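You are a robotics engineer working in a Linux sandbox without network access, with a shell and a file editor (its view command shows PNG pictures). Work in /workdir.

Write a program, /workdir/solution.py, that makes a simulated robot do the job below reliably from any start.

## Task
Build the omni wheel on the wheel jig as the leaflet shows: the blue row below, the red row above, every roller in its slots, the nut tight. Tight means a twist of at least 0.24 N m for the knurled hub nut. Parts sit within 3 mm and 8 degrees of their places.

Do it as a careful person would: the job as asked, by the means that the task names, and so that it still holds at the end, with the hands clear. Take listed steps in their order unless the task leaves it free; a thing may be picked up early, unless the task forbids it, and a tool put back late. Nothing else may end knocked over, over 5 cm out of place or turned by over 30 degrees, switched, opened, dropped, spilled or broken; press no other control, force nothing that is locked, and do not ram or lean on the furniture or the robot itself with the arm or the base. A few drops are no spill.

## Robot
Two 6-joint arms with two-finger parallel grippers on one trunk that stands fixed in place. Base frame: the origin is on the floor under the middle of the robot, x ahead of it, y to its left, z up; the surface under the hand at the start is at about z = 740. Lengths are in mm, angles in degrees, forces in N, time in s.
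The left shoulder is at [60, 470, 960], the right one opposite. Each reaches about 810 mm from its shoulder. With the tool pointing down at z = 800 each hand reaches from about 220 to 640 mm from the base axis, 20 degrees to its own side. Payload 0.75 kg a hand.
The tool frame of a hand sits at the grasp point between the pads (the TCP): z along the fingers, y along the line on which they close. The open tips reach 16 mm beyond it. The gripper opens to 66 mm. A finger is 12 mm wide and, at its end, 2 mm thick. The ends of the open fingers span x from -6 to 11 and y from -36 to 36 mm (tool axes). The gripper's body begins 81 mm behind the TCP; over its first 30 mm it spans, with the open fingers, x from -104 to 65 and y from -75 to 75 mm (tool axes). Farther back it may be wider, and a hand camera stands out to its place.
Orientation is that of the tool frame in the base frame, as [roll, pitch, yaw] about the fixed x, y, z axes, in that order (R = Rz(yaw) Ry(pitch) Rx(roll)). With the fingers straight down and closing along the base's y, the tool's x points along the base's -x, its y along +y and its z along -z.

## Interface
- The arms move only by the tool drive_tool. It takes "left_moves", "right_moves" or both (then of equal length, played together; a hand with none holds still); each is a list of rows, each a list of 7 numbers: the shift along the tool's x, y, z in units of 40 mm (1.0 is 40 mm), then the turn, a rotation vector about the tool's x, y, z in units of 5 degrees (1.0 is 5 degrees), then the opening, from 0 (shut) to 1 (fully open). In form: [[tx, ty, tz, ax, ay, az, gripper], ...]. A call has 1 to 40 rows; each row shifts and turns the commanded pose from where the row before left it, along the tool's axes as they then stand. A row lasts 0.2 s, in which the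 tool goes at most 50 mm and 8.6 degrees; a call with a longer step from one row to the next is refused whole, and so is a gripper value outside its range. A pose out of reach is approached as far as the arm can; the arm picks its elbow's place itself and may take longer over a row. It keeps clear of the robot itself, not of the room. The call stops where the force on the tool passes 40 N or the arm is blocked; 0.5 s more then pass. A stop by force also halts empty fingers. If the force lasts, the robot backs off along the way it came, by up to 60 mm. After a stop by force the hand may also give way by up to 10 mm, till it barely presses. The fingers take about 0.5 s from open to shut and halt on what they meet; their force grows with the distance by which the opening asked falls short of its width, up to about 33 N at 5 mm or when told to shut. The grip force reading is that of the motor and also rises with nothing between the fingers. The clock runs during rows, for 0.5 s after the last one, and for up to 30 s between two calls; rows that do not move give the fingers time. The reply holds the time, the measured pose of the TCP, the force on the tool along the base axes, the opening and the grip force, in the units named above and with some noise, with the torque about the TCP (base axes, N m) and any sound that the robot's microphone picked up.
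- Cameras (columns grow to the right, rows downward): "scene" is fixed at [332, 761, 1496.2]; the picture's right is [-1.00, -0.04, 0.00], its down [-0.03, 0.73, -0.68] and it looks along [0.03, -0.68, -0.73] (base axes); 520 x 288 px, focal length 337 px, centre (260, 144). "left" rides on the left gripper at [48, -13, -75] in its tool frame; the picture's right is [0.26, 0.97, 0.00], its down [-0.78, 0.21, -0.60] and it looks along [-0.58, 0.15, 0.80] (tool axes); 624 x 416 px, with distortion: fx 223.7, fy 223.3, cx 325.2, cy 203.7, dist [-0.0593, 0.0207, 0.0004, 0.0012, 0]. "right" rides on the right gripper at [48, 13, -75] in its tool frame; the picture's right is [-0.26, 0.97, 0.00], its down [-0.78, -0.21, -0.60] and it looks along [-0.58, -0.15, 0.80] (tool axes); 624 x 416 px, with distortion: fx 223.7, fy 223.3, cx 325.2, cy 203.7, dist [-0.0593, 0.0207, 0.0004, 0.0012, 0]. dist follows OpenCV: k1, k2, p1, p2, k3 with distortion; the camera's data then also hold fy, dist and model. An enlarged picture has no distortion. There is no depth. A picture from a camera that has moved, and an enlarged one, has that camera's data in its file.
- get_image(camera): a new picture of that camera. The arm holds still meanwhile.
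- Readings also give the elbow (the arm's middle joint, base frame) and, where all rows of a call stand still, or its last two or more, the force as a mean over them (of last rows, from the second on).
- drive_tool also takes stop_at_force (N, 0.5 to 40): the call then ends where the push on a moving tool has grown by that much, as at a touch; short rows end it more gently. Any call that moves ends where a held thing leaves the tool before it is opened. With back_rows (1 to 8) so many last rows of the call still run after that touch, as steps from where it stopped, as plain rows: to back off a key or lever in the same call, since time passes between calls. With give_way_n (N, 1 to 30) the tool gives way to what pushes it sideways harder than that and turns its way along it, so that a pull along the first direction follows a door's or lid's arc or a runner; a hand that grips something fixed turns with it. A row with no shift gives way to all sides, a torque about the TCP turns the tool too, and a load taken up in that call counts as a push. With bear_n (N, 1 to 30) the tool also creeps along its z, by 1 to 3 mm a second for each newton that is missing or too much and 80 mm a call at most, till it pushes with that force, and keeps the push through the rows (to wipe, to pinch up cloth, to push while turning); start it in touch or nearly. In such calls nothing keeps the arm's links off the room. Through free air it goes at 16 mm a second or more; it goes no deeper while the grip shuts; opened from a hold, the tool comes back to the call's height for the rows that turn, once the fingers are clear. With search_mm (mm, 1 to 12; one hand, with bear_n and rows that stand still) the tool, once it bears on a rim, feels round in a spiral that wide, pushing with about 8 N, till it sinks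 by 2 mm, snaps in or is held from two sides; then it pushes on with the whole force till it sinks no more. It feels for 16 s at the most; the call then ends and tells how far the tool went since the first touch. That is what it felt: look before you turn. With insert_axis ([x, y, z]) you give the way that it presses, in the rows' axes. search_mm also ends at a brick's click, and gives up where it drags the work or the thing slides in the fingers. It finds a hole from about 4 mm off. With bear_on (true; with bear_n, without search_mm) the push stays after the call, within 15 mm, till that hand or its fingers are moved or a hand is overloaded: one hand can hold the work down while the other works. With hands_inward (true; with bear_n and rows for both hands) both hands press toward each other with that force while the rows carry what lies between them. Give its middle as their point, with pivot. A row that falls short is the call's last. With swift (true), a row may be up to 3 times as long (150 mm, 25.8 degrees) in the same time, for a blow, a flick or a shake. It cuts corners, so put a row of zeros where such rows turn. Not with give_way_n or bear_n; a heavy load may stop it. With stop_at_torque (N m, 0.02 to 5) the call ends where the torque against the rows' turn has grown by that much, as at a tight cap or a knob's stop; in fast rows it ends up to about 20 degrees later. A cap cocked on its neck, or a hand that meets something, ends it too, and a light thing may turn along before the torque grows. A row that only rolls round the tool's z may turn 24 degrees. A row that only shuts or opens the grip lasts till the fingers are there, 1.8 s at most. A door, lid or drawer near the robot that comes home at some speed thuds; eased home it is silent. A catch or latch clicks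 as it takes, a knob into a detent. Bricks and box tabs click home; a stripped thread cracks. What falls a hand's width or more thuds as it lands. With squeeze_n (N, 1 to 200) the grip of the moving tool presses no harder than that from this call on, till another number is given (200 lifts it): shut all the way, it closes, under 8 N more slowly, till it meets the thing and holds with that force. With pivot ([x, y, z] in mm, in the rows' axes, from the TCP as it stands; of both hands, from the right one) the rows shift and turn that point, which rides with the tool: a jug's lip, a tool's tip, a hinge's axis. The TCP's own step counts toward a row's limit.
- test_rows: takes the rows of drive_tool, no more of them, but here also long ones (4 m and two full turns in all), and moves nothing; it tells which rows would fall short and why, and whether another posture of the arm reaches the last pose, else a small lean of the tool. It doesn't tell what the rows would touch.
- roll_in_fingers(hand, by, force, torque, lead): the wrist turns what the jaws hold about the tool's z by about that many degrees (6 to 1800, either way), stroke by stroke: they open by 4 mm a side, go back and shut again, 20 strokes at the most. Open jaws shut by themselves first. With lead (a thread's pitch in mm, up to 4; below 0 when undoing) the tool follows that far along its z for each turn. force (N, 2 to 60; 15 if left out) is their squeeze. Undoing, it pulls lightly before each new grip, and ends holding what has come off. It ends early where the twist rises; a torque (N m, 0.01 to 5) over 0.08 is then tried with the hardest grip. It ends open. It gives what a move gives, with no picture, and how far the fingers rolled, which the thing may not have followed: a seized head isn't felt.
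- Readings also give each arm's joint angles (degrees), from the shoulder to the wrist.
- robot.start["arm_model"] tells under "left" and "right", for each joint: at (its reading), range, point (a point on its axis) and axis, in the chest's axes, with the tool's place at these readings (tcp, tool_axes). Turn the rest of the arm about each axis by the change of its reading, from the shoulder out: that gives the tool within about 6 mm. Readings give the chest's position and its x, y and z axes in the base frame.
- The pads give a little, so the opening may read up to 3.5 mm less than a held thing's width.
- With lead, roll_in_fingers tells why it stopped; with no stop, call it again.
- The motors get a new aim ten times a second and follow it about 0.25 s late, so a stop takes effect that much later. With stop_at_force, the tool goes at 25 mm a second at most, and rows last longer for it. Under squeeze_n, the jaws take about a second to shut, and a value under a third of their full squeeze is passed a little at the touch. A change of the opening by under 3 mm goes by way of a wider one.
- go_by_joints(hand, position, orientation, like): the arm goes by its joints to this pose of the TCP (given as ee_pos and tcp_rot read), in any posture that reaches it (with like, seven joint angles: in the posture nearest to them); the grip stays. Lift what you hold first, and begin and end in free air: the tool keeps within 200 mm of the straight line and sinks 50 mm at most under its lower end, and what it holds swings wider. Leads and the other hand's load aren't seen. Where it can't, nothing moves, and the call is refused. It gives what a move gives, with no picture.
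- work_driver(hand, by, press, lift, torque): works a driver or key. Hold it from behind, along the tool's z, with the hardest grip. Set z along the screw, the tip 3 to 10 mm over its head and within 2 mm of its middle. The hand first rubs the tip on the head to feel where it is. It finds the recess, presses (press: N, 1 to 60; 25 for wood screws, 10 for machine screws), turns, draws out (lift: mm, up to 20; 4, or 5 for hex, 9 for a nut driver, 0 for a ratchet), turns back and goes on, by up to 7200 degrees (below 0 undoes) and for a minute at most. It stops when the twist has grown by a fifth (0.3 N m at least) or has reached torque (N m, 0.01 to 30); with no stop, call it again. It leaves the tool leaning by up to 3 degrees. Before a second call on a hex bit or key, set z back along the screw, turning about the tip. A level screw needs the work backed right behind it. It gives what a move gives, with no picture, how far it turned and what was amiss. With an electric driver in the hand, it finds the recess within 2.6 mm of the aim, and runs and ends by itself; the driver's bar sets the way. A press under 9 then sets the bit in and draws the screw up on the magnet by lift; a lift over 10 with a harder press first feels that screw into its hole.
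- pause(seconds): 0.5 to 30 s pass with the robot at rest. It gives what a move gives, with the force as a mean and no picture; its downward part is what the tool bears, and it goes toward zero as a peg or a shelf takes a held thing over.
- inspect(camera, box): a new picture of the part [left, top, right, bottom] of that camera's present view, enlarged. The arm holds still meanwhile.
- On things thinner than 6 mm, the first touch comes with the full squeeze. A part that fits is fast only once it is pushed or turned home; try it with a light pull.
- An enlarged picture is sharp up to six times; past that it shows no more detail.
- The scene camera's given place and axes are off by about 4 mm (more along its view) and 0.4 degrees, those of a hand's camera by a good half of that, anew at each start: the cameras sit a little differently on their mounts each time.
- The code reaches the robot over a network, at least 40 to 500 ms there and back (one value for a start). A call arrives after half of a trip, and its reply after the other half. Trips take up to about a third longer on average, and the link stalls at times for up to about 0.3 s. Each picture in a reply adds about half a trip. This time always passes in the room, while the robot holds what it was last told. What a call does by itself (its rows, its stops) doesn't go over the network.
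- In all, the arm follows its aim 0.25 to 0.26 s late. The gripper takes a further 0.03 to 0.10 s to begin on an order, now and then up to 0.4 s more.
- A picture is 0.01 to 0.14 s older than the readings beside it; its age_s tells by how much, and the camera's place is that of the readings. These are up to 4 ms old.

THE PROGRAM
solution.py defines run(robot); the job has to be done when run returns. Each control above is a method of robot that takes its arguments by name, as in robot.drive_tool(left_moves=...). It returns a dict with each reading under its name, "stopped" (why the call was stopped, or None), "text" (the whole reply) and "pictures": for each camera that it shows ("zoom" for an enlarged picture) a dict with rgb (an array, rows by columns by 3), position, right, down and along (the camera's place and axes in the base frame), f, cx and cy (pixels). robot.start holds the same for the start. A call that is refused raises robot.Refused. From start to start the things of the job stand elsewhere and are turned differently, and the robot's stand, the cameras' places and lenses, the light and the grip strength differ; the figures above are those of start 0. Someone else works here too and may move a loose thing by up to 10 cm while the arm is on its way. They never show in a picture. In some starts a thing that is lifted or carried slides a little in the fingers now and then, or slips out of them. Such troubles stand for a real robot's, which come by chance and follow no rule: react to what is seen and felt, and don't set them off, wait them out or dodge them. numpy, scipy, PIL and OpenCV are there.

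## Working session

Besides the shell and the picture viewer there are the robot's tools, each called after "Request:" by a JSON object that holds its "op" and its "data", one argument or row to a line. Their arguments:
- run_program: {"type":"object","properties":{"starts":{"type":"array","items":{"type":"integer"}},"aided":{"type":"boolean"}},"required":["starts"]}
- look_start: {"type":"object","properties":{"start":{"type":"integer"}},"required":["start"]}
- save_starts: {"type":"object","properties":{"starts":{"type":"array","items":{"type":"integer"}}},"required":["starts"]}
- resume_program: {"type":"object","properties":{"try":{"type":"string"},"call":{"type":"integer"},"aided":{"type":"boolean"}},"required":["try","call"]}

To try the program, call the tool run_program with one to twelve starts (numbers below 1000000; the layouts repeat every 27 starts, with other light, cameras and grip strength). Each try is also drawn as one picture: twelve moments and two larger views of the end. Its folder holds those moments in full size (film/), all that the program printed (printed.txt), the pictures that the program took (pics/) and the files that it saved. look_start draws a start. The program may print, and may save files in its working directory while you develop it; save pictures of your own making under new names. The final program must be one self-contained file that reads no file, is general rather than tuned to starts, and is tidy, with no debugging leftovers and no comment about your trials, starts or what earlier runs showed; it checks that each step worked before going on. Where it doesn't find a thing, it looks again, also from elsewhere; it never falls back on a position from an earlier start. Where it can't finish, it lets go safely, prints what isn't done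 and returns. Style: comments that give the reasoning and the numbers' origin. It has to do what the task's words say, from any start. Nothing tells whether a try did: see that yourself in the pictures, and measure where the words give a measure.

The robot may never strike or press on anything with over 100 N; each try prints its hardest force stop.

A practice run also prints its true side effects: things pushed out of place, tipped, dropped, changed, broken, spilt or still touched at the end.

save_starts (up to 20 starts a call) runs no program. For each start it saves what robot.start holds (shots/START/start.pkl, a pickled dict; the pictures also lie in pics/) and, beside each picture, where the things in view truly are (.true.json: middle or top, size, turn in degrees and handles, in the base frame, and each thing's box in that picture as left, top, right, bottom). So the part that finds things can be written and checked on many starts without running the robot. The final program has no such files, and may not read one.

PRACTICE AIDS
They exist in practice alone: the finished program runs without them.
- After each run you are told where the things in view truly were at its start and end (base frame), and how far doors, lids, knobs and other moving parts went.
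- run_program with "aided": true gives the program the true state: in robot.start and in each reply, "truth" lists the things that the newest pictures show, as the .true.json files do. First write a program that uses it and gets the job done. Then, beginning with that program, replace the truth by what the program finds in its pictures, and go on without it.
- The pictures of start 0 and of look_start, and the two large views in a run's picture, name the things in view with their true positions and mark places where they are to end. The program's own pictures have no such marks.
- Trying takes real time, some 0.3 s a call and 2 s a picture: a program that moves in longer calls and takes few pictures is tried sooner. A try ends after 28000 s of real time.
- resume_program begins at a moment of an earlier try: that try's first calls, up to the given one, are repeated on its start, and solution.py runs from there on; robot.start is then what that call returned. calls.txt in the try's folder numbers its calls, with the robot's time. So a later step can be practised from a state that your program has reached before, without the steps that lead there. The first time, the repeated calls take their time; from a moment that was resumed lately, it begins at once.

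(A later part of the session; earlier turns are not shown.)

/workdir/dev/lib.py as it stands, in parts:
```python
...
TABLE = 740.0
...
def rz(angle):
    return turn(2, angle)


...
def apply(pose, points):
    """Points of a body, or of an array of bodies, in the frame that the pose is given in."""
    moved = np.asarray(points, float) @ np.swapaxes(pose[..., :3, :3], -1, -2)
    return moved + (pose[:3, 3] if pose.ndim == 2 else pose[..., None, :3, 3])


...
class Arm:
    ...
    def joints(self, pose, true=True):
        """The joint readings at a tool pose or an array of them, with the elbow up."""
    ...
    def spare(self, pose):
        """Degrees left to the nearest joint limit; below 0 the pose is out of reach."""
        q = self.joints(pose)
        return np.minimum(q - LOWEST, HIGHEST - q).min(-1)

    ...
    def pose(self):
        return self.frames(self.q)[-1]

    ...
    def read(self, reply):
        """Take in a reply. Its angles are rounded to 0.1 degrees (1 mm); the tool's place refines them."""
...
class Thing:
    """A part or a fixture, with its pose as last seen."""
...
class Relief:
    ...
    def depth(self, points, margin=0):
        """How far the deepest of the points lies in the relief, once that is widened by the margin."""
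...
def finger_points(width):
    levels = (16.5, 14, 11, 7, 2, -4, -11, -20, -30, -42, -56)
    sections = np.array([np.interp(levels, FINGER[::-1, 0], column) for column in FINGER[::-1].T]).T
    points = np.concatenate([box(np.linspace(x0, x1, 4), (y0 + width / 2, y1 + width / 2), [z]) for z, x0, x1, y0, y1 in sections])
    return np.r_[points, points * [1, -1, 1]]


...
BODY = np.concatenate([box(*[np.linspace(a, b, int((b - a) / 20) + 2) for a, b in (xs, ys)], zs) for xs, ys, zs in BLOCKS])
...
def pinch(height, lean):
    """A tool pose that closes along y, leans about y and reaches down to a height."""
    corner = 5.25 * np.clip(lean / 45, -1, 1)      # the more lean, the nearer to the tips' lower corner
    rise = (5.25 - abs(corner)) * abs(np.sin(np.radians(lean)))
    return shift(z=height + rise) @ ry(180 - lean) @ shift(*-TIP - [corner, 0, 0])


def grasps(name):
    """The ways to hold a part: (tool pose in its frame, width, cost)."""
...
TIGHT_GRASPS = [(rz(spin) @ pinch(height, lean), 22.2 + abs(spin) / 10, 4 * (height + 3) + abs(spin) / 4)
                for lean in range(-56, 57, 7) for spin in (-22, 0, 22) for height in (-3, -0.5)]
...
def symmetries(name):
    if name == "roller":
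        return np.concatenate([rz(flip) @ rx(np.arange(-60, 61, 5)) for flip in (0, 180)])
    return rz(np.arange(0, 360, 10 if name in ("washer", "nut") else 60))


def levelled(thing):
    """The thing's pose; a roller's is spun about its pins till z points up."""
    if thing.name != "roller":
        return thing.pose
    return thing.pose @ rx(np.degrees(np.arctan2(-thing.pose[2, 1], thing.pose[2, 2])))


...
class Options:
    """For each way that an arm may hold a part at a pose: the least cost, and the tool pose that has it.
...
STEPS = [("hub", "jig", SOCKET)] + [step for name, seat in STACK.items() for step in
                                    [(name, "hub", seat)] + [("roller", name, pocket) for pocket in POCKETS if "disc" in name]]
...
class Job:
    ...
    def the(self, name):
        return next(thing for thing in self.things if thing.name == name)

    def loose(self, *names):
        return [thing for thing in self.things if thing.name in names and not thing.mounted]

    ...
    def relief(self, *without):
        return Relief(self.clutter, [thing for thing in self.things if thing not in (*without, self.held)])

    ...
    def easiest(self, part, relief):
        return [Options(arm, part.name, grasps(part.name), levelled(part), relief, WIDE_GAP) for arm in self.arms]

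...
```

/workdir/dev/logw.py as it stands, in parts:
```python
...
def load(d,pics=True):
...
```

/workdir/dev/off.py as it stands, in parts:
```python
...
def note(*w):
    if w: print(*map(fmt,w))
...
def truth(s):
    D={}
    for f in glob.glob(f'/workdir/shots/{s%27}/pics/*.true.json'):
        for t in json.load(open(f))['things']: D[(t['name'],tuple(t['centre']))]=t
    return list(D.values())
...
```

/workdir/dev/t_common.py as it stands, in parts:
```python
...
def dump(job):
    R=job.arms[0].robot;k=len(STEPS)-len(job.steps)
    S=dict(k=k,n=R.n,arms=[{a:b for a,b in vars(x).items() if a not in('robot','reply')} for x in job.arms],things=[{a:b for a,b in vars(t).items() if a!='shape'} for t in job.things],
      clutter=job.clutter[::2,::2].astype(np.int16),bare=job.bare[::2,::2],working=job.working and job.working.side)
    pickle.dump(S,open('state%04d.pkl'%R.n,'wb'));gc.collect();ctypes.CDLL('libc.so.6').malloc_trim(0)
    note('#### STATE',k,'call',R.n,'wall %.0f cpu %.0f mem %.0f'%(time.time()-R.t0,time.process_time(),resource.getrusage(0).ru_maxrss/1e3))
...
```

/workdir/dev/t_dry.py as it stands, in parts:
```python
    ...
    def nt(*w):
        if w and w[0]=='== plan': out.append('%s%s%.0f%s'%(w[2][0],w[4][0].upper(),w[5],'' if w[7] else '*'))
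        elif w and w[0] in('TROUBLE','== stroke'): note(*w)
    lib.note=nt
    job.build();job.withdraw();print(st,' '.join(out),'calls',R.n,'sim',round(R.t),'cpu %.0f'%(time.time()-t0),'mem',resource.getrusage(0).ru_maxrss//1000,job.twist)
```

```bash
cd /workdir && cat parts/4_vision.py
```

```text
# -------------------------------------------------------------------- seeing

def sample(image, pixels, outside=0):
    """The image between its pixels."""
    flat = np.ascontiguousarray(pixels, np.float32).reshape(-1, 2)
    padded = np.resize(flat, (len(flat) // 1000 + 1, 1000, 2))     # remap takes no longer sides than 32767
    values = cv2.remap(image, padded, None, cv2.INTER_LINEAR, borderValue=(outside,) * 4)
    return values.reshape(padded.size // 2, -1)[:len(flat)].reshape(pixels.shape[:-1] + image.shape[2:])


class View:
    """An enlarged (so undistorted) picture of a hand camera, with the posture that it was taken in."""

    def __init__(self, arm, picture):
        self.arm, self.rgb, self.f = arm, picture["rgb"], picture["f"]
        self.centre = np.array([picture["cx"], picture["cy"]]) - 0.5
        self.q = arm.joints(camera_pose(picture) @ inv(arm.mount), False)
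        self.update()
        # The pixels that the hand's own fingers leave free.
        self.free = np.zeros(self.rgb.shape[:2], np.uint8)
        self.free[3:-3, 3:-3] = 1
        self.fields = {}
        for side, first in itertools.product((-1, 1), (0, 1)):
            corners = self.pixels(apply(self.tool, finger(side, arm.width, FINGER[first:first + 2])))
            outline = cv2.convexHull(corners.round().astype(np.int32))
            cv2.fillConvexPoly(self.free, outline, 0)
            cv2.polylines(self.free, [outline], True, 0, int(self.f / 40) + 2)

    def update(self):
        self.tool, self.pose = self.arm.frames(self.q)[-1], self.arm.camera(self.q)
        self.eye = self.pose[:3, 3]

    def pixels(self, points):
        local = (points - self.eye) @ self.pose[:3, :3]
        return local[..., :2] / np.maximum(local[..., 2:], 1) * self.f + self.centre

    def edges_at(self, points, level):
        """The edges' directions as vectors of twice their angle, in the picture halved `level` times.

        Clear edges reach length 1.
        """
        if level not in self.fields:
            tones = np.sqrt(self.rgb.astype(np.float32))
            for _ in range(level):
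                tones = cv2.pyrDown(tones)
            dx, dy = [cv2.Sobel(cv2.GaussianBlur(tones, (0, 0), 0.6), -1, *order, scale=0.25) for order in ((1, 0), (0, 1))]
            xx, yy, xy = [cv2.transform(product, np.ones((1, 3))) for product in (dx * dx, dy * dy, dx * dy)]
            self.fields[level] = (np.dstack([xx - yy, 2 * xy]) / (xx + yy + 0.5)[..., None] * 127 + 128.5).astype(np.uint8)
        return (sample(self.fields[level], self.pixels(points) / 2 ** level, 128) - np.float32(128)) / 127

    def from_above(self, grid):
        """The picture as if seen from straight above on a level grid, and where it shows that grid."""
        pixels = self.pixels(grid)
        steep = norm(grid[..., :2] - self.eye[:2], axis=-1) < 1.5 * (self.eye[2] - grid[..., 2])
        return sample(self.rgb, pixels), (sample(self.free, pixels) > 0) & steep


BENCH = (240, 760, -520, 660)


def level_grid(area, z, step):
    x, y = np.meshgrid(np.arange(area[0], area[1], step), np.arange(area[2], area[3], step))
    return np.dstack([x, y, np.full(x.shape, z)]).astype(np.float32)


ERROR_SIZE = np.array([2, 2, 2, 3, 3, 3, 2, 2, 2, 0.25, 0.25, 0.25, 0.5, 0.5, 0.5, 0.4, 0.4, 0.01])


def calibrate_roughly(arms, views):
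    """Fit the arms' errors so that the features of the table fall together in all views."""
    grid, sift, found = level_grid(BENCH, TABLE + 10, 1.25), cv2.SIFT_create(500, contrastThreshold=0.02), []
    for view in [view for view in views if view.f < 300]:
        image, shown = view.from_above(grid)
        spots, marks = sift.detectAndCompute(image[..., 1].copy(), cv2.erode(shown.astype(np.uint8), np.ones((13, 13))))
        if len(spots) > 2:
            places = sample(grid, np.array([spot.pt for spot in spots]))
            found.append((views.index(view), places, marks, np.array([spot.angle for spot in spots])))
    pairs, rays = [], []
    for (i, here, marks, angles), (j, there, others, turns) in itertools.combinations(found, 2):
        apart = np.sqrt(np.maximum((marks ** 2).sum(1)[:, None] + (others ** 2).sum(1) - 2 * marks @ others.T, 0))
        apart[norm(here[:, None] - there, axis=2) > 90] = 400
        apart[np.cos(np.radians(angles[:, None] - turns)) < 0.9] = 400
        for a, (b, second) in enumerate(np.argsort(apart, axis=1)[:, :2]):
            if apart[a, b] < min(230, 0.7 * apart[a, second]):
                pairs.append((i, j))
                rays.append((apply(inv(views[i].pose), here[a]), apply(inv(views[j].pose), there[b])))
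    pairs, rays = np.array(pairs), np.array(rays)

    def misses(errors):
        for arm, own in zip(arms, errors.reshape(2, -1)):
            arm.errors = own * ERROR_SIZE
        for view in views:
            view.update()
        poses = np.array([view.pose for view in views])[pairs]
        slopes = np.einsum("nkij,nkj->nki", poses[..., :3, :3], rays)
        slopes /= slopes[..., 2:]
        places = poses[..., :3, 3] + slopes * (TABLE + 10 - poses[..., 2:3, 3])
        miss, parallax = places[:, 0] - places[:, 1], slopes[:, 0] - slopes[:, 1]
        # A feature may lie some 10 mm above or below the grid, which shifts it along the parallax.
        along = (miss * unit(parallax)).sum(1) / np.hypot(1, 10 * norm(parallax, axis=1))
        return np.c_[along, np.cross(miss, unit(parallax))[:, 2]]

    errors = np.zeros(2 * len(ERROR_SIZE))
    for scale in (20, 10, 6, 4, 3, 2, 1.5, 1.2, 1, 1):
        miss = misses(errors)
        slope = np.array([(misses(errors + 0.01 * one) - miss).ravel() / 0.01 for one in np.eye(len(errors))])
        weight = np.repeat(1 / (scale ** 2 + (miss ** 2).sum(1)), 2) / 3
        errors -= np.linalg.solve(slope * weight @ slope.T + np.eye(len(errors)), slope * weight @ miss.ravel() + errors)
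    miss = norm(misses(errors), axis=1)
    return len(miss), np.median(miss)


class Thing:
    """A part or a fixture, with its pose as last seen."""

    def __init__(self, name, pose):
        self.name, self.shape, self.pose = name, SHAPES[name], pose
        self.mounted, self.score = False, 0
        self.expect(20, 3, 10)

    def expect(self, across, upward, tilt, pose=None):
        """Tell the next fit how far the thing may be from this pose: in mm, mm and degrees."""
        self.expected = self.pose = self.pose if pose is None else pose
        axis = self.pose[:3, 0 if self.name == "roller" else 2]
        self.firmness = np.diag(np.array([across, across, upward, tilt, tilt, 10.0]) ** -2)
        if self.name in ("roller", "washer", "nut"):
            self.firmness[3:, 3:] += 10 * np.outer(axis, axis)      # no picture shows a round part's spin

    @property
    def middle(self):
        return apply(self.pose, self.shape.middle)

    def gap(self, points):
        return self.shape.gap(apply(inv(self.pose), points))


def visible_edges(thing, view, others, count):
    """The thing's edge points and normals (base frame) that neither the fingers nor other things hide."""
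    points, normals = thing.shape.outline(apply(inv(thing.pose), view.eye), count)
    points, normals = apply(thing.pose, points), normals @ thing.pose[:3, :3].T
    shown = sample(view.free, view.pixels(points)) > 0
    sight = unit(thing.middle - view.eye)
    for other in others:
        if other is not thing and norm(np.cross(other.middle - view.eye, sight)) < other.shape.radius + thing.shape.radius:
            local = apply(inv(other.pose), np.r_[[view.eye], points])
            shown &= other.shape.hit(local[0], local[1:] - local[0]) > 0.985
    return points[shown], normals[shown]


def measure(thing, view, others, reach):
    """Find the picture's edges within `reach` mm of the thing's.

    Gives the thing's points (its own frame) and, for each, the plane through the lens and the
    edge that was found (camera frame), with the size of a pixel there.
    """
    points, normals = visible_edges(thing, view, others, 240)
    pixel = norm(thing.middle - view.eye) / view.f
    if len(points) < 12:
        return None
    step = max(pixel / 2, reach / 12)
    offsets = np.arange(-int(reach / step) - 5, int(reach / step) + 6) * step
    along = unit(np.cross(normals, points - view.eye))
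    lines = points[:, None] + offsets[:, None] * normals[:, None]
    tones = sum(sample(view.rgb, view.pixels(lines + k * step * along[:, None])).astype(np.float32) for k in (-2, 0, 2))
    tones = np.sqrt(cv2.blur(tones, (3, 1)))
    strength = norm(tones[:, 2:] - tones[:, :-2], axis=2)
    left, middle, right = strength[:, :-2], strength[:, 1:-1], strength[:, 2:]
    worth = np.sqrt(middle) * (middle > np.maximum(left, right)) * np.exp(-(offsets[2:-2] / offsets[-1]) ** 2)
    best = np.arange(len(points)), worth.argmax(1)
    left, middle, right = left[best], middle[best], right[best]
    offset = offsets[2:-2][best[1]] + step * (right - left) / np.maximum(4 * middle - 2 * left - 2 * right, 1e-6)
    planes = unit(np.cross(points + offset[:, None] * normals - view.eye, along))
    found = (worth[best] > 0) & (middle > 0.5)
    return apply(inv(thing.pose), points[found]), planes[found] @ view.pose[:3, :3], pixel


def camera_slopes(view):
    """How the camera of a view moves with each of its arm's errors."""
    arm, errors, steps = view.arm, view.arm.errors, []
    for one in np.eye(len(errors)):
        arm.errors = errors + 0.01 * one
        steps.append(between(view.pose, arm.camera(view.q)) / 0.01)
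    arm.errors = errors
    return np.array(steps).T


def adjust(sights, others, reaches, arms=()):
    """Fit things' poses, and the errors of `arms`, to the edges in the pictures.

    sights lists (thing, view) pairs. Each round looks for edges within the next of `reaches`.
    """
    if not sights:
        return
    things, views = [list(dict.fromkeys(column)) for column in zip(*sights)]
    size = 6 * len(things) + 18 * len(arms)
    columns = dict(zip(things, np.arange(6 * len(things)).reshape(-1, 6)))
    columns.update(zip(arms, np.arange(6 * len(things), size).reshape(-1, 18)))
    for reach in reaches:
        edges = [(thing, view, measure(thing, view, others, reach)) for thing, view in sights]
        slopes = {view: camera_slopes(view) for view in views if view.arm in arms}
        for _ in range(3):
            matrix = block_diag(*[thing.firmness for thing in things], *[np.diag(ERROR_SIZE ** -2)] * len(arms))
            pull = matrix @ np.concatenate([between(thing.expected, thing.pose) for thing in things]
                                           + [arm.errors for arm in arms])
            for thing, view, found in edges:
                if found is None or len(found[0]) < 12:
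                    continue
                points, planes = apply(thing.pose, found[0]), found[1] @ view.pose[:3, :3].T
                miss = ((points - view.eye) * planes).sum(1)
                slope, used = np.c_[planes, np.radians(np.cross(points - thing.pose[:3, 3], planes))], columns[thing]
                if view in slopes:
                    lens = -np.c_[planes, np.radians(np.cross(points - view.eye, planes))]
                    slope, used = np.c_[slope, lens @ slopes[view]], np.r_[used, columns[view.arm]]
                # Stray edges lose their weight; neighbouring points err alike, so twelve count as one.
                scale = max(np.hypot(0.2, 0.4 * found[2]), 1.3 * np.median(np.abs(miss)))
                weight = (1 + (miss / scale) ** 2 / 2) ** -2 / scale ** 2 / 12
                matrix[np.ix_(used, used)] += slope.T * weight @ slope
                pull[used] += slope.T @ (weight * miss)
            step = -np.linalg.solve(matrix, pull)
            for thing in things:
                thing.pose = nudge(thing.pose, step[columns[thing]])
            for arm in arms:
                arm.errors = arm.errors + step[columns[arm]]
            for view in slopes:
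                view.update()


def agreement(thing, views, others, grain=1.0, shifts=np.zeros((1, 3))):
    """The share of the thing's outline that lies on like-turned edges in the views, for each of its shifts.

    The worst of its four sides counts for half: the end of a black bar has three sides of a roller.
    """
    total, count = np.zeros((len(shifts), 4)), np.zeros(4)
    for view in views:
        points, normals = visible_edges(thing, view, others, int(40 + 1.5 * thing.shape.radius))
        if len(points):
            along = unit(np.cross(normals, points - view.eye))
            dx, dy = unit(view.pixels(points + along) - view.pixels(points)).T
            level = round(np.log2(max(grain * view.f / norm(thing.middle - view.eye), 1)))
            field = view.edges_at(points + shifts[:, None], level)
            sides = np.round(heading(apply(inv(thing.pose), points)) / 90)[:, None] % 4 == np.arange(4)
            total += (field[..., 0] * (dy * dy - dx * dx) - field[..., 1] * (2 * dx * dy)) @ sides
            count += sides.sum(0)
    mean = total.sum(1, keepdims=True) / (count.sum() + 10)
    return (mean + (total + 10 * mean) / (count + 10)).min(1) / 2


def best_views(views, point, count):
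    """The views that show a point largest and from highest above."""
    showing = [view for view in views if sample(view.free, view.pixels(point + box((-9, 9), (-9, 9), (0,)))).all()]
    return sorted(showing, key=lambda view: norm(point - view.eye) ** 3 / view.f / (view.eye[2] - point[2]) ** 2)[:count]


def seek(thing, views, others, span, rises, turns, grain=1.6):
    """Try the thing in each of these turns at all places within `span` mm; keep the best and give its agreement."""
    steps = np.linspace(-span, span, 2 * int(span / grain) + 1)
    shifts, origin, trials = box(steps, steps, rises), thing.pose, []
    for spin in turns:
        thing.pose = nudge(origin, np.r_[0.0, 0, 0, spin])
        scores = agreement(thing, views, others, grain, shifts)
        trials.append((scores.max(), shift(*shifts[scores.argmax()]) @ thing.pose))
    score, thing.pose = max(trials, key=lambda trial: trial[0])
    return score


def ground(things, place):
    """The height of the table, or of the fixture on it, at a place."""
    heights = [TABLE]
    for thing in things:
        if thing.name in FIXTURES:
            above = apply(inv(thing.pose), [*place[:2], TABLE + 100])
            heights.append(TABLE + 100 - thing.shape.hit(above, -UP[None])[0])
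    return max(heights)


def footprint(shape, pose, grid):
    """The cells of a level grid that a shape covers, seen from above."""
    mask, step = np.zeros(grid.shape[:2], np.float32), grid[0, 1, 0] - grid[0, 0, 0]
    for solid in shape.solids:
        corners = (apply(pose, solid) - grid[0, 0])[:, :2] / step
        cv2.fillConvexPoly(mask, cv2.convexHull(corners.round().astype(np.int32)), 1)
    return mask


class Overview:
    """The table from above: the median of several views, so that glints and tall things fade."""

    def __init__(self, views, bare=True):
        self.views, self.grid = views, level_grid(BENCH, TABLE + 11, 2.0)
        images, shown = map(np.array, zip(*[view.from_above(self.grid) for view in views]))
        images[~shown] = 255
        images.sort(0)
        self.rgb = np.take_along_axis(images, (np.maximum(shown.sum(0) - 1, 0) // 2)[None, ..., None], 0)[0]
        self.shown = shown.any(0)
        # Colours count relative to that of the bare table, whatever the light.
        self.rgb[~self.shown] = wood = np.median(self.rgb[self.shown & bare], 0)
        tones = np.log((self.rgb + 8.0) / (wood + 8))
        self.red, self.blue, self.light = tones[..., 0] - tones[..., 1], tones[..., 2] - tones[..., 0], tones.max(2)
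        # Small things stand out from what is round them, be that the table or the tray.
        self.contrast = np.log((self.rgb + 8.0) / (cv2.medianBlur(self.rgb, 45) + 8.0))

    def cue(self, name):
        """From 0 to 1, how much each cell looks like a thing of this name."""
        if name == "roller":
            cue = -self.contrast[..., 0]
        elif name == "jig":
            cue = -2 * self.light
        elif name == "tray":
            cue = np.minimum(self.blue - 0.2, self.light + 0.4) * 4 * (self.blue < 1.1)
        elif name == "board":
            cue = self.cue("tray") + 0.6 * (self.cue("blue") + self.cue("red"))
        elif name in ("hub", "washer", "nut"):
            cue = 2 * np.abs(self.contrast[..., 0]) + 4 * np.abs(self.contrast[..., 0] - self.contrast[..., 2])
        else:
            cue = 2 * self.blue - 1.6 if "blue" in name else 2 * self.red - 0.4
        return np.clip(cue, 0, 1).astype(np.float32)

    def likely_poses(self, name, turns, count):
        """Where the cue is high inside the thing's footprint and low round it."""
        shape, cue, matches, poses = SHAPES[name], self.cue(name), [], []
        half = 2 * int(shape.radius / 2) + 12
        for angle in turns:
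            inner = footprint(shape, rz(angle), level_grid((-half, half + 1) * 2, 0, 2))
            outer = cv2.dilate(inner, cv2.getStructuringElement(cv2.MORPH_ELLIPSE, (11, 11))) - inner
            matches.append(cv2.filter2D(cue, -1, inner / inner.sum() - 0.7 * outer / outer.sum()))
        match, best = np.max(matches, 0), np.argmax(matches, 0)
        while match.max() > 0.1 and len(poses) < count:
            row, column = np.unravel_index(match.argmax(), match.shape)
            poses.append(shift(*self.grid[row, column, :2], TABLE) @ rz(turns[best[row, column]]))
            cv2.circle(match, (int(column), int(row)), int(shape.radius / 2) if shape.radius > 45 else 9, 0, -1)
        return poses


# For each kind: how many likely places to try, its symmetry and the step of the turns (degrees).
SEARCH = {"jig": (3, 90, 3), "tray": (3, 180, 2), "board": (4, 90, 2), "hub": (50, 60, 10), "disc": (4, 60, 5),
          "cover": (4, 60, 5), "washer": (50, 1, 1), "nut": (50, 1, 1), "roller": (40, 180, 15)}


def lies_flat(thing, others):
    """Whether the thing is on the bare table, too far from anything to lean on it."""
    foot = np.array([[*thing.pose[:2, 3], TABLE + 3]])
    return thing.name in FIXTURES or thing.name != "washer" and all(
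        other.gap(foot)[0] > min(thing.shape.radius, 50) for other in others if other.name in FIXTURES)


def guesses(name, overview, others, turns, tries):
    """Poses on the table that are worth a try, each with the heights that the thing may lie above it."""
    poses = overview.likely_poses(name, turns, tries)
    ring = [shift(*place) for place in box(*[np.arange(-48, 49, 12)] * 2, [0]) if norm(place) > 20]
    if name == "roller":    # On the jig's black plate a roller has no contrast in the overview.
        poses += [other.pose @ place for other in others if other.name == "jig" for place in ring]
    taken = [(other.middle, other.shape.radius * 0.45) for other in others
             if (name in FIXTURES) >= (other.name in ("tray", "board", "stand"))]
    if name in ("hub", "washer", "nut"):    # The board's posts have much the same rings.
        taken += [(post, 20) for other in others if other.name == "board" for post in apply(other.pose, POSTS)]
    for pose in poses:
        if all(norm(place[:2] - pose[:2, 3]) > radius for place, radius in taken):
            rises = {0} if name in FIXTURES else {0, min(round(ground(others, pose[:3, 3]) - TABLE), 13)}
            yield pose, sorted(rises | ({14} if name == "washer" else {4, 8, 13} if " " in name else set()))
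    # A part that missed its seat may lie on what has been built.
    wheel = [other for other in others if other.mounted or other.name == "jig"]
    if wheel and name not in FIXTURES:
        top = max(wheel, key=lambda other: other.pose[2, 3] * (other.name != "roller"))
        if name == "roller" and top.name != "jig":
            yield from ((top.pose @ place, (7, 10, 13, 17, 21)) for place in ring if norm(place[:2, 3]) < 50)
        elif name != "roller" and (name == "hub") == (top.name == "jig"):
            for angle in turns[::3] if " " in name else (0,):
                yield top.pose @ rz(angle), np.arange(4, TABLE + 104 - top.pose[2, 3], 2)


def find(name, overview, others, count=1):
    """The things of this name that the overview's pictures show, apart from the known ones; the best first."""
    tries, symmetry, step = SEARCH[name.split()[-1]]
    turns, trials, found = np.arange(0, symmetry, step), [], []
    spins = (-step, 0, step) if name in FIXTURES or " " in name else turns
    spins = box([0], [0], np.r_[spins, np.add(spins, 90)] if name == "jig" else spins)
    for pose, rises in guesses(name, overview, others, turns, tries):
        thing = Thing(name, shift(z=11 * (name == "roller" and rises[0] == 0)) @ pose)
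        views = best_views(overview.views, thing.middle, 8 if name in FIXTURES else 5)
        if len(views) > 1:
            thing.score = seek(thing, views, (), 7, rises, spins, 2.2 if thing.shape.radius > 45 else 1.4)
            if all(norm(thing.middle - other.middle) > 15 for other in others if other.name == name):
                trials.append(thing)
    for thing in distinct(trials, 9)[:2 * count + 4]:
        views = best_views(overview.views, thing.middle, 10)
        if lies_flat(thing, others):
            thing.expect(20, 2, 1)
        else:
            seek(thing, views[:5], others, 2, (-4, -2, 0, 2, 4), box((-7, 0, 7), (-7, 0, 7), [0]))
            thing.expect(20, 4, 8)
        adjust([(thing, view) for view in views], others, (3, 2, 1.5))
        thing.score = agreement(thing, views, others)[0]
        found.append(thing)
    return distinct(found)


def distinct(things, apart=19):
    """The things by falling score, without those that lie where a better one does."""
    kept = []
    for thing in sorted(things, key=lambda thing: -thing.score):
        if thing.score > 0.05 and all(norm(thing.middle - other.middle) > apart for other in kept):
            kept.append(thing)
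    return kept


def calibrate_finely(arms, views, things):
    """Fit the arms' errors to the edges of things of known size; the table's height is given."""
    for thing in things:
        if lies_flat(thing, things):
            level = shift(*thing.pose[:2, 3], TABLE + 11 * (thing.name == "roller")) @ rz(heading(thing.pose[:, 0]))
            found = thing.pose
            thing.expect(20, 0.3, 3 if thing.name == "roller" else 0.2, level)
            thing.pose = found
    sights = [(thing, view) for thing in things for view in best_views(views, thing.middle, 20 if thing.shape.radius > 30 else 8)]
    adjust(sights, things, (3, 2, 1.5), arms)
```

```bash
cd /workdir && cat > /tmp/p.py <<'E'
import re
s=open('dev/t_dry.py').read()
s=s.replace("        elif w and w[0] in('TROUBLE','== stroke'): note(*w)","        elif w and w[0] in('TROUBLE','== stroke'): note(*w)\n        if w and w[0]=='TROUBLE': print(' '.join(out));pickle.dump(dict(things=[(t.name,t.pose,t.mounted) for t in job.things],clutter=job.clutter,bare=job.bare,err=[a.errors for a in arms],k=len(STEPS)-len(job.steps)),open('/tmp/stuck.pkl','wb'));sys.exit()")
open('dev/t_dry.py','w').write(s)
E
python3 /tmp/p.py; export OMP_NUM_THREADS=1; (timeout 500 python3 dev/t_dry.py 2 > /tmp/d1.txt 2>&1 & timeout 500 python3 dev/t_dry.py 3 4 > /tmp/d2.txt 2>&1; wait); cut -c1-330 /tmp/d1.txt /tmp/d2.txt | uniq -c | head -50; cat dev/off.py
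```

```text
      1 doubtful roller [472.45  92.26 761.17] 0.355303582457109
      1 TROUBLE 621 no hand can get at the roller [523.7 216.5 920.3]
      1 rL11* rL6* hL0 bL0 rL2 rL3 rL2 rL3 rL5 rR8* rL2 bL0 rL0 rR8* rL2 rR8 rR25 rR10* rL4 rR10* rL2 rL1002
      1 doubtful roller [ 588.28 -307.39  752.07] 0.3783685773856982
      1 == stroke 663 left 11.18 105 27.00
      1 3 rR20* hR4 bL2 rL3 rL3 rR4 rR6 rR22 rR11 bL1 rL1 rR8 rL21 rR8 rR5 rR20 rR23* rL11 rL1 wL2 nL1 calls 877 sim 2228 cpu 54 mem 387 0.3708035801420719
      1 doubtful roller [ 575.07 -401.54  749.04] 0.3319076129218315
      1 doubtful roller [ 683.77 -336.39  753.28] 0.3274822021872368
      1 doubtful roller [ 696.39 -395.03  752.56] 0.3093230534900221
      1 == stroke 657 right 10.40 120 30.00
      1 4 rR11* rR7* hL5 bR5 rR7 rR6 rR6 rL4 rR2 rR3 bL5 rL8 rR4 rL5 rR5 rR5 rR14 rR19 rL4 wR2 nR1 calls 850 sim 2137 cpu 55 mem 429 0.3705466358137575
import sys,pickle,time,json,glob;sys.path.insert(0,'/workdir/dev')
import lib
from lib import *
from logw import *
exec(open('/workdir/dev/t_common.py').read())
def note(*w):
    if w: print(*map(fmt,w))
lib.note=note
np.set_printoptions(precision=2,suppress=True,linewidth=200)
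def replay(d,pics=True):
    L=load(d,pics);arms={s:Arm(Fake(L[0][2]),s) for s in('left','right')};views=[]
    for a in arms.values():
        if a.side in L[0][2]['pictures']: a.read(L[0][2]);a.know_camera(L[0][2]['pictures'][a.side])
    for i,(n,kw,r) in enumerate(L):
        if n=='inspect' and kw['camera'] in arms:
            if 'rgb' in r['pictures']['zoom']:
                v=View(arms[kw['camera']],r['pictures']['zoom']);v.n=i;v.truth=r.get('truth');views.append(v)
        elif n=='get_image' and kw['camera'] in arms: arms[kw['camera']].know_camera(r['pictures'][kw['camera']])
        elif 'left_ee_pos' in r:
            for a in arms.values(): a.read(r)
    return list(arms.values()),views,L
def truth(s):
    D={}
    for f in glob.glob(f'/workdir/shots/{s%27}/pics/*.true.json'):
        for t in json.load(open(f))['things']: D[(t['name'],tuple(t['centre']))]=t
    return list(D.values())
def save(name,im): cv2.imwrite(name,np.ascontiguousarray(im[...,::-1]))
def tile(ims,cols,sc=1):
    h=max(i.shape[0] for i in ims);w=max(i.shape[1] for i in ims);M=np.zeros((h*((len(ims)+cols-1)//cols),w*cols,3),np.uint8)
    for k,i in enumerate(ims): M[k//cols*h:k//cols*h+i.shape[0],k%cols*w:k%cols*w+i.shape[1]]=i
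    return cv2.resize(M,None,fx=sc,fy=sc,interpolation=cv2.INTER_AREA)
def mosaic(views,z=748,step=1.5):
    g=level_grid(BENCH,z,step);S=[]
    for v in views:
        im,ok=v.from_above(g);im=im.astype(np.float32);im[~ok]=np.nan;S.append(im)
    import warnings;warnings.simplefilter('ignore')
    return np.nan_to_num(np.nanmedian(S,0)).astype(np.uint8)[::-1]
def draw(view,things,others=(),n=260,up=1):
    im=cv2.resize(view.rgb,None,fx=up,fy=up,interpolation=cv2.INTER_CUBIC)
    for t in things:
        P,N=visible_edges(t,view,others,n);o=[1]*len(P)
        for (u,v),oo in zip((view.pixels(P)+.5)*up-.5,o):
            if 0<=u<im.shape[1]-1 and 0<=v<im.shape[0]-1: im[int(round(v)),int(round(u))]=(0,255,0) if oo else (255,0,255)
    return im
def crop(view,thing,things=None,size=400,margin=1.15,n=260,others=()):
    import copy
    c=view.pixels(thing.middle);C=view.pixels(apply(thing.pose,np.concatenate(thing.shape.solids)));c=(C.min(0)+C.max(0))/2;r=np.abs(C-c).max()*margin;k=size/2/r
    M=np.array([[k,0,size/2-k*c[0]],[0,k,size/2-k*c[1]]]);v=copy.copy(view)
    v.rgb=cv2.warpAffine(view.rgb,M,(size,size),flags=cv2.INTER_CUBIC);v.free=cv2.warpAffine(view.free,M,(size,size));v.f=view.f*k;v.centre=view.centre*k+M[:,2]
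    return draw(v,[thing] if things is None else things,others,n)
def scene(s,run='014'):
    arms,views,L=replay(f'/workdir/runs/{run}_start{s}');views=views[:48];E,T=pickle.load(open(f'/workdir/dev/found{s}.pkl','rb'))
    for a,e in zip(arms,E): a.errors=e
    for v in views: v.update()
    return arms,views,[Thing(n,p) for n,p in T]
def aims(d):
    """per drive call: n, side, aim, q, time, rows"""
    L=load(d,False);A={s:Arm(Fake(L[0][2]),s) for s in('left','right')};out=[]
    for i,(n,kw,r) in enumerate(L):
        if n=='go_by_joints':
            a=A[kw['hand']];a.command=shift(*kw['position']);a.command[:3,:3]=Rotation.from_euler('xyz',kw['orientation'],degrees=True).as_matrix()
        if n=='drive_tool' and 'time' in r:
            s='left' if 'left_moves' in kw else 'right';a=A[s];a.read(r)
            if a.command is None: continue
            for row in kw[s+'_moves']: a.command=a.command@nudge(np.eye(4),np.array(row[:6])*[40,40,40,5,5,5])
            out.append((i,s,a.joints(a.command,False),a.q,r['time'],len(kw[s+'_moves']),a.jacobian(a.q),r))
            if r['stopped']: a.command=a.pose
    return out
```

```bash
cd /workdir && cat > dev/t_stuck.py <<'E'
import sys;sys.path.insert(0,'/workdir/dev')
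from off import *
S=pickle.load(open('/tmp/stuck.pkl','rb'));job=Job(None)
for a,e in zip(job.arms,S['err']): a.errors=e
for n,p,m in S['things']: t=Thing(n,p);t.mounted=m;job.things.append(t)
job.clutter,job.bare=S['clutter'],S['bare']
name,holder,seat=STEPS[S['k']];tg=job.the(holder).pose@seat
print(S['k'],job.the('jig').middle,tg[:3,3])
for p in job.loose(name):
    print(p.middle,p.pose[:3,0],[e.costs.min() for e in job.easiest(p,job.relief(p))],[Options(a,'roller',TIGHT_GRASPS,levelled(p),job.relief(p),5).costs.min() for a in job.arms])
print([Options(a,'roller',grasps('roller'),tg,job.relief(),5,True).costs.min() for a in job.arms])
m=job.relief().maps[0];im=cv2.applyColorMap(np.clip((m-TABLE)*3,0,255).astype(np.uint8),cv2.COLORMAP_JET);im[~job.bare]//=2;cv2.imwrite('/tmp/m1.png',cv2.resize(np.rot90(im[::-1],1).copy(),None,fx=.7,fy=.7))
E
rm -f /tmp/m1.png; OMP_NUM_THREADS=1 python3 dev/t_stuck.py
```

```text
15 [510.31 142.83 756.64] [490.82 176.61 809.64]
[621.51  15.14 751.1 ] [-0.03  1.    0.01] [np.float64(1000.0), np.float64(1000.0)] [np.float64(1000.0), np.float64(1000.0)]
[np.float64(2.1077393322813003), np.float64(1001.5655859997246)]
```

View /tmp/m1.png

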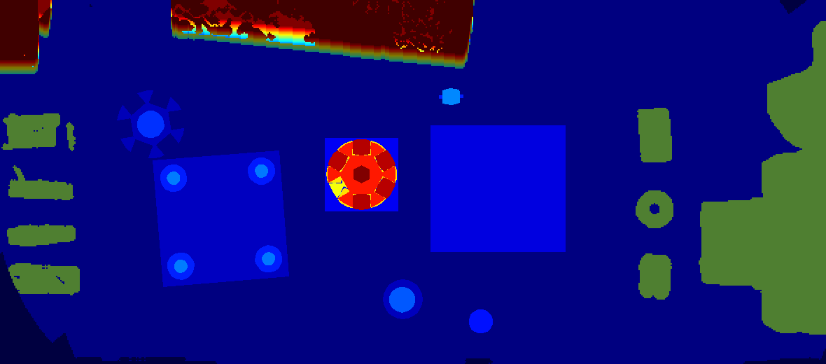

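```bash
cd /workdir && cat >> dev/t_stuck.py <<'E'
st=pickle.load(open('shots/2/start.pkl','rb'));print([j['range'] for j in st['arm_model']['left']['joints']] if 'joints' in st['arm_model']['left'] else st['arm_model']['left'].keys())
for a in job.arms:
  print(a.errors[:6])
  for spin in (0,11,22,33,45,56,68,79,90):
    best=[]
    for sg in (1,-1):
     for lean in range(-60,61,2):
      for side in (0,):
        T=levelled(p)@symmetries('roller')@rz(sg*spin)@pinch(-3,lean);sp=a.spare(T);d=job.relief(p).depth(apply(T,BODY),3);d2=job.relief(p).depth(apply(T,finger_points(34)))
        v=np.minimum(sp,np.minimum((-d-6)/3,-d2));i=v.argmax();best.append((v[i],sp[i],d[i],d2[i],lean,sg,i%25*5-60,*a.joints(T[i])))
    print(spin,np.array(max(best)).round(1))
E
OMP_NUM_THREADS=1 python3 dev/t_stuck.py
```

```text
15 [510.31 142.83 756.64] [490.82 176.61 809.64]
[621.51  15.14 751.1 ] [-0.03  1.    0.01] [np.float64(1000.0), np.float64(1000.0)] [np.float64(1000.0), np.float64(1000.0)]
[np.float64(2.1077393322813003), np.float64(1001.5655859997246)]
dict_keys(['at', 'range', 'point', 'axis', 'slides', 'tcp', 'tool_axes'])
[ 0.63 -0.7  -0.02 -2.25 -0.02  0.25]
0 [  -1.7   -1.7   -4.9    0.7  -28.     1.   -30.   -38.3   69.7   39.    -5.5   32.3 -116.9]
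11 [  -2.5   -2.1  -21.6    2.5  -20.    -1.   -40.   -41.9   70.1   38.4   17.3   33.3 -124.8]
22 [ -2.5  -2.2  -6.1   2.5  18.    1.   35.  -44.3  70.2  39.8  32.5  31.6   7.5]
33 [ -1.2  -1.2 -23.4  -2.6  28.    1.   20.  -41.2  69.2  40.4  12.   29.5  12.3]
45 [ -2.6  -1.6   1.9  -5.7  34.    1.   10.  -40.9  69.6  39.2  10.5  30.6  -0.4]
56 [ -2.3  -2.3  -8.5  -3.2  26.    1.   25.  -45.7  70.3  41.6  46.2  31.1 -40.2]
68 [ -1.6  -1.4  -1.1  -6.  -60.    1.   20.  -42.6  69.4  40.4  22.4  31.4 140.6]
79 [ -6.2  -6.2  11.1  -7.4 -60.    1.   15.  -46.6  74.2  32.4  41.   40.9 119.2]
90 [-14.7 -14.7  35.3  -7.3 -48.   -1.  -60.  -42.2  79.   11.3  11.2  81.6 -44.3]
[-0.47 -0.29  0.21  0.89  0.31 -5.24]
0 [ -3.6  -3.4  -0.7   3.6 -28.    1.   40.   41.1  71.4  39.3   1.7  21.3 121.9]
11 [ -3.2  -3.2  -2.6   2.7 -28.   -1.   35.   41.4  71.2  39.9  -1.2  20.6 136.8]
22 [ -2.6  -2.6  -1.3   2.6  38.   -1.  -25.   39.4  70.6  43.   27.1  16.2 -57.1]
33 [ -2.8  -2.8  -3.1  -0.6  38.   -1.  -20.   40.8  70.4  42.8   8.9  15.2 -27.3]
45 [ -2.5  -2.5  -5.4  -8.   52.   -1.    0.   39.6  70.5  43.   23.2  15.5 -22.5]
56 [ -2.6  -2.6  -4.3  -7.3  48.   -1.   -5.   43.4  70.6  42.8 -27.2  15.9  33.2]
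68 [ -3.5  -3.5   1.4  -7.4  60.   -1.    5.   46.   71.5  42.8 -55.9  19.9  73.1]
79 [ -9.5  -9.5   8.9  -6.9  60.   -1.    0.   49.7  77.5  33.1 -67.4  33.5  88.3]
90 [-15.  -15.   35.3  -7.3 -48.   -1.  -60.   43.5  79.   11.   -8.4  80.4  47.1]
```

```bash
cd /workdir && python3 -c "
import pickle
for s in (2,5):
  st=pickle.load(open(f'shots/{s}/start.pkl','rb'));print(st['arm_model']['left']['range'],st['arm_model']['right']['range'])
"; cat > /tmp/q.py <<'E'
import sys;sys.path.insert(0,'/workdir/dev')
from off import *
for s in range(20):
    T=truth(s);d=sorted([(round(min(np.hypot(t['centre'][0]-60,t['centre'][1]-h*470) for h in(1,-1))),t['name'][:12],t['centre'][:2]) for t in T])[::-1];print(s,d[:2],[ (t['centre'][:2]) for t in T if 'jig' in t['name']])
E
python3 /tmp/q.py
```

```text
[[-175.0, 175.0], [-104.0, 70.0], [0.0, 0.0], [2.0, 178.0], [-175.0, 175.0], [-105.0, 126.0], [-175.0, 175.0]] [[-175.0, 175.0], [-104.0, 70.0], [0.0, 0.0], [2.0, 178.0], [-175.0, 175.0], [-105.0, 126.0], [-175.0, 175.0]]
[[-175.0, 175.0], [-104.0, 70.0], [0.0, 0.0], [2.0, 178.0], [-175.0, 175.0], [-105.0, 126.0], [-175.0, 175.0]] [[-175.0, 175.0], [-104.0, 70.0], [0.0, 0.0], [2.0, 178.0], [-175.0, 175.0], [-105.0, 126.0], [-175.0, 175.0]]
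0 [(700, 'rubber rolle', [720.0, -237.0]), (699, 'rubber rolle', [617.0, -47.0])] []
1 [(686, 'rubber rolle', [620.0, -73.0]), (670, 'rubber rolle', [612.0, 91.0])] []
2 [(720, 'rubber rolle', [621.0, 18.0]), (689, 'rubber rolle', [650.0, -114.0])] []
3 [(691, 'rubber rolle', [611.0, -53.0]), (670, 'rubber rolle', [543.0, -5.0])] []
4 [(675, 'rubber rolle', [586.0, -47.0]), (648, 'red slotted ', [572.0, 73.0])] []
5 [(662, 'rubber rolle', [618.0, -114.0]), (633, 'rubber rolle', [551.0, -71.0])] []
6 [(595, 'rubber rolle', [633.0, -311.0]), (589, 'rubber rolle', [462.0, 40.0])] []
7 [(711, 'rubber rolle', [660.0, 88.0]), (645, 'rubber rolle', [642.0, -191.0])] []
8 [(688, 'rubber rolle', [678.0, -167.0]), (675, 'rubber rolle', [602.0, 67.0])] []
9 [(721, 'rubber rolle', [619.0, -14.0]), (688, 'rubber rolle', [612.0, 59.0])] []
10 [(715, 'rubber rolle', [614.0, 18.0]), (684, 'rubber rolle', [679.0, -179.0])] []
11 [(698, 'rubber rolle', [612.0, -43.0]), (665, 'rubber rolle', [599.0, 81.0])] []
12 [(684, 'rubber rolle', [603.0, 54.0]), (595, 'rubber rolle', [543.0, -122.0])] []
13 [(717, 'rubber rolle', [643.0, 53.0]), (608, 'rubber rolle', [509.0, -60.0])] []
14 [(716, 'rubber rolle', [639.0, 49.0]), (712, 'rubber rolle', [629.0, -42.0])] []
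15 [(686, 'rubber rolle', [622.0, -77.0]), (682, 'rubber rolle', [562.0, 9.0])] []
16 [(706, 'rubber rolle', [615.0, 34.0]), (664, 'rubber rolle', [651.0, -167.0])] []
17 [(725, 'rubber rolle', [658.0, 60.0]), (695, 'rubber rolle', [677.0, -150.0])] []
18 [(701, 'rubber rolle', [617.0, -44.0]), (671, 'rubber rolle', [670.0, -190.0])] []
19 [(711, 'rubber rolle', [611.0, 20.0]), (702, 'rubber rolle', [626.0, 54.0])] []
```

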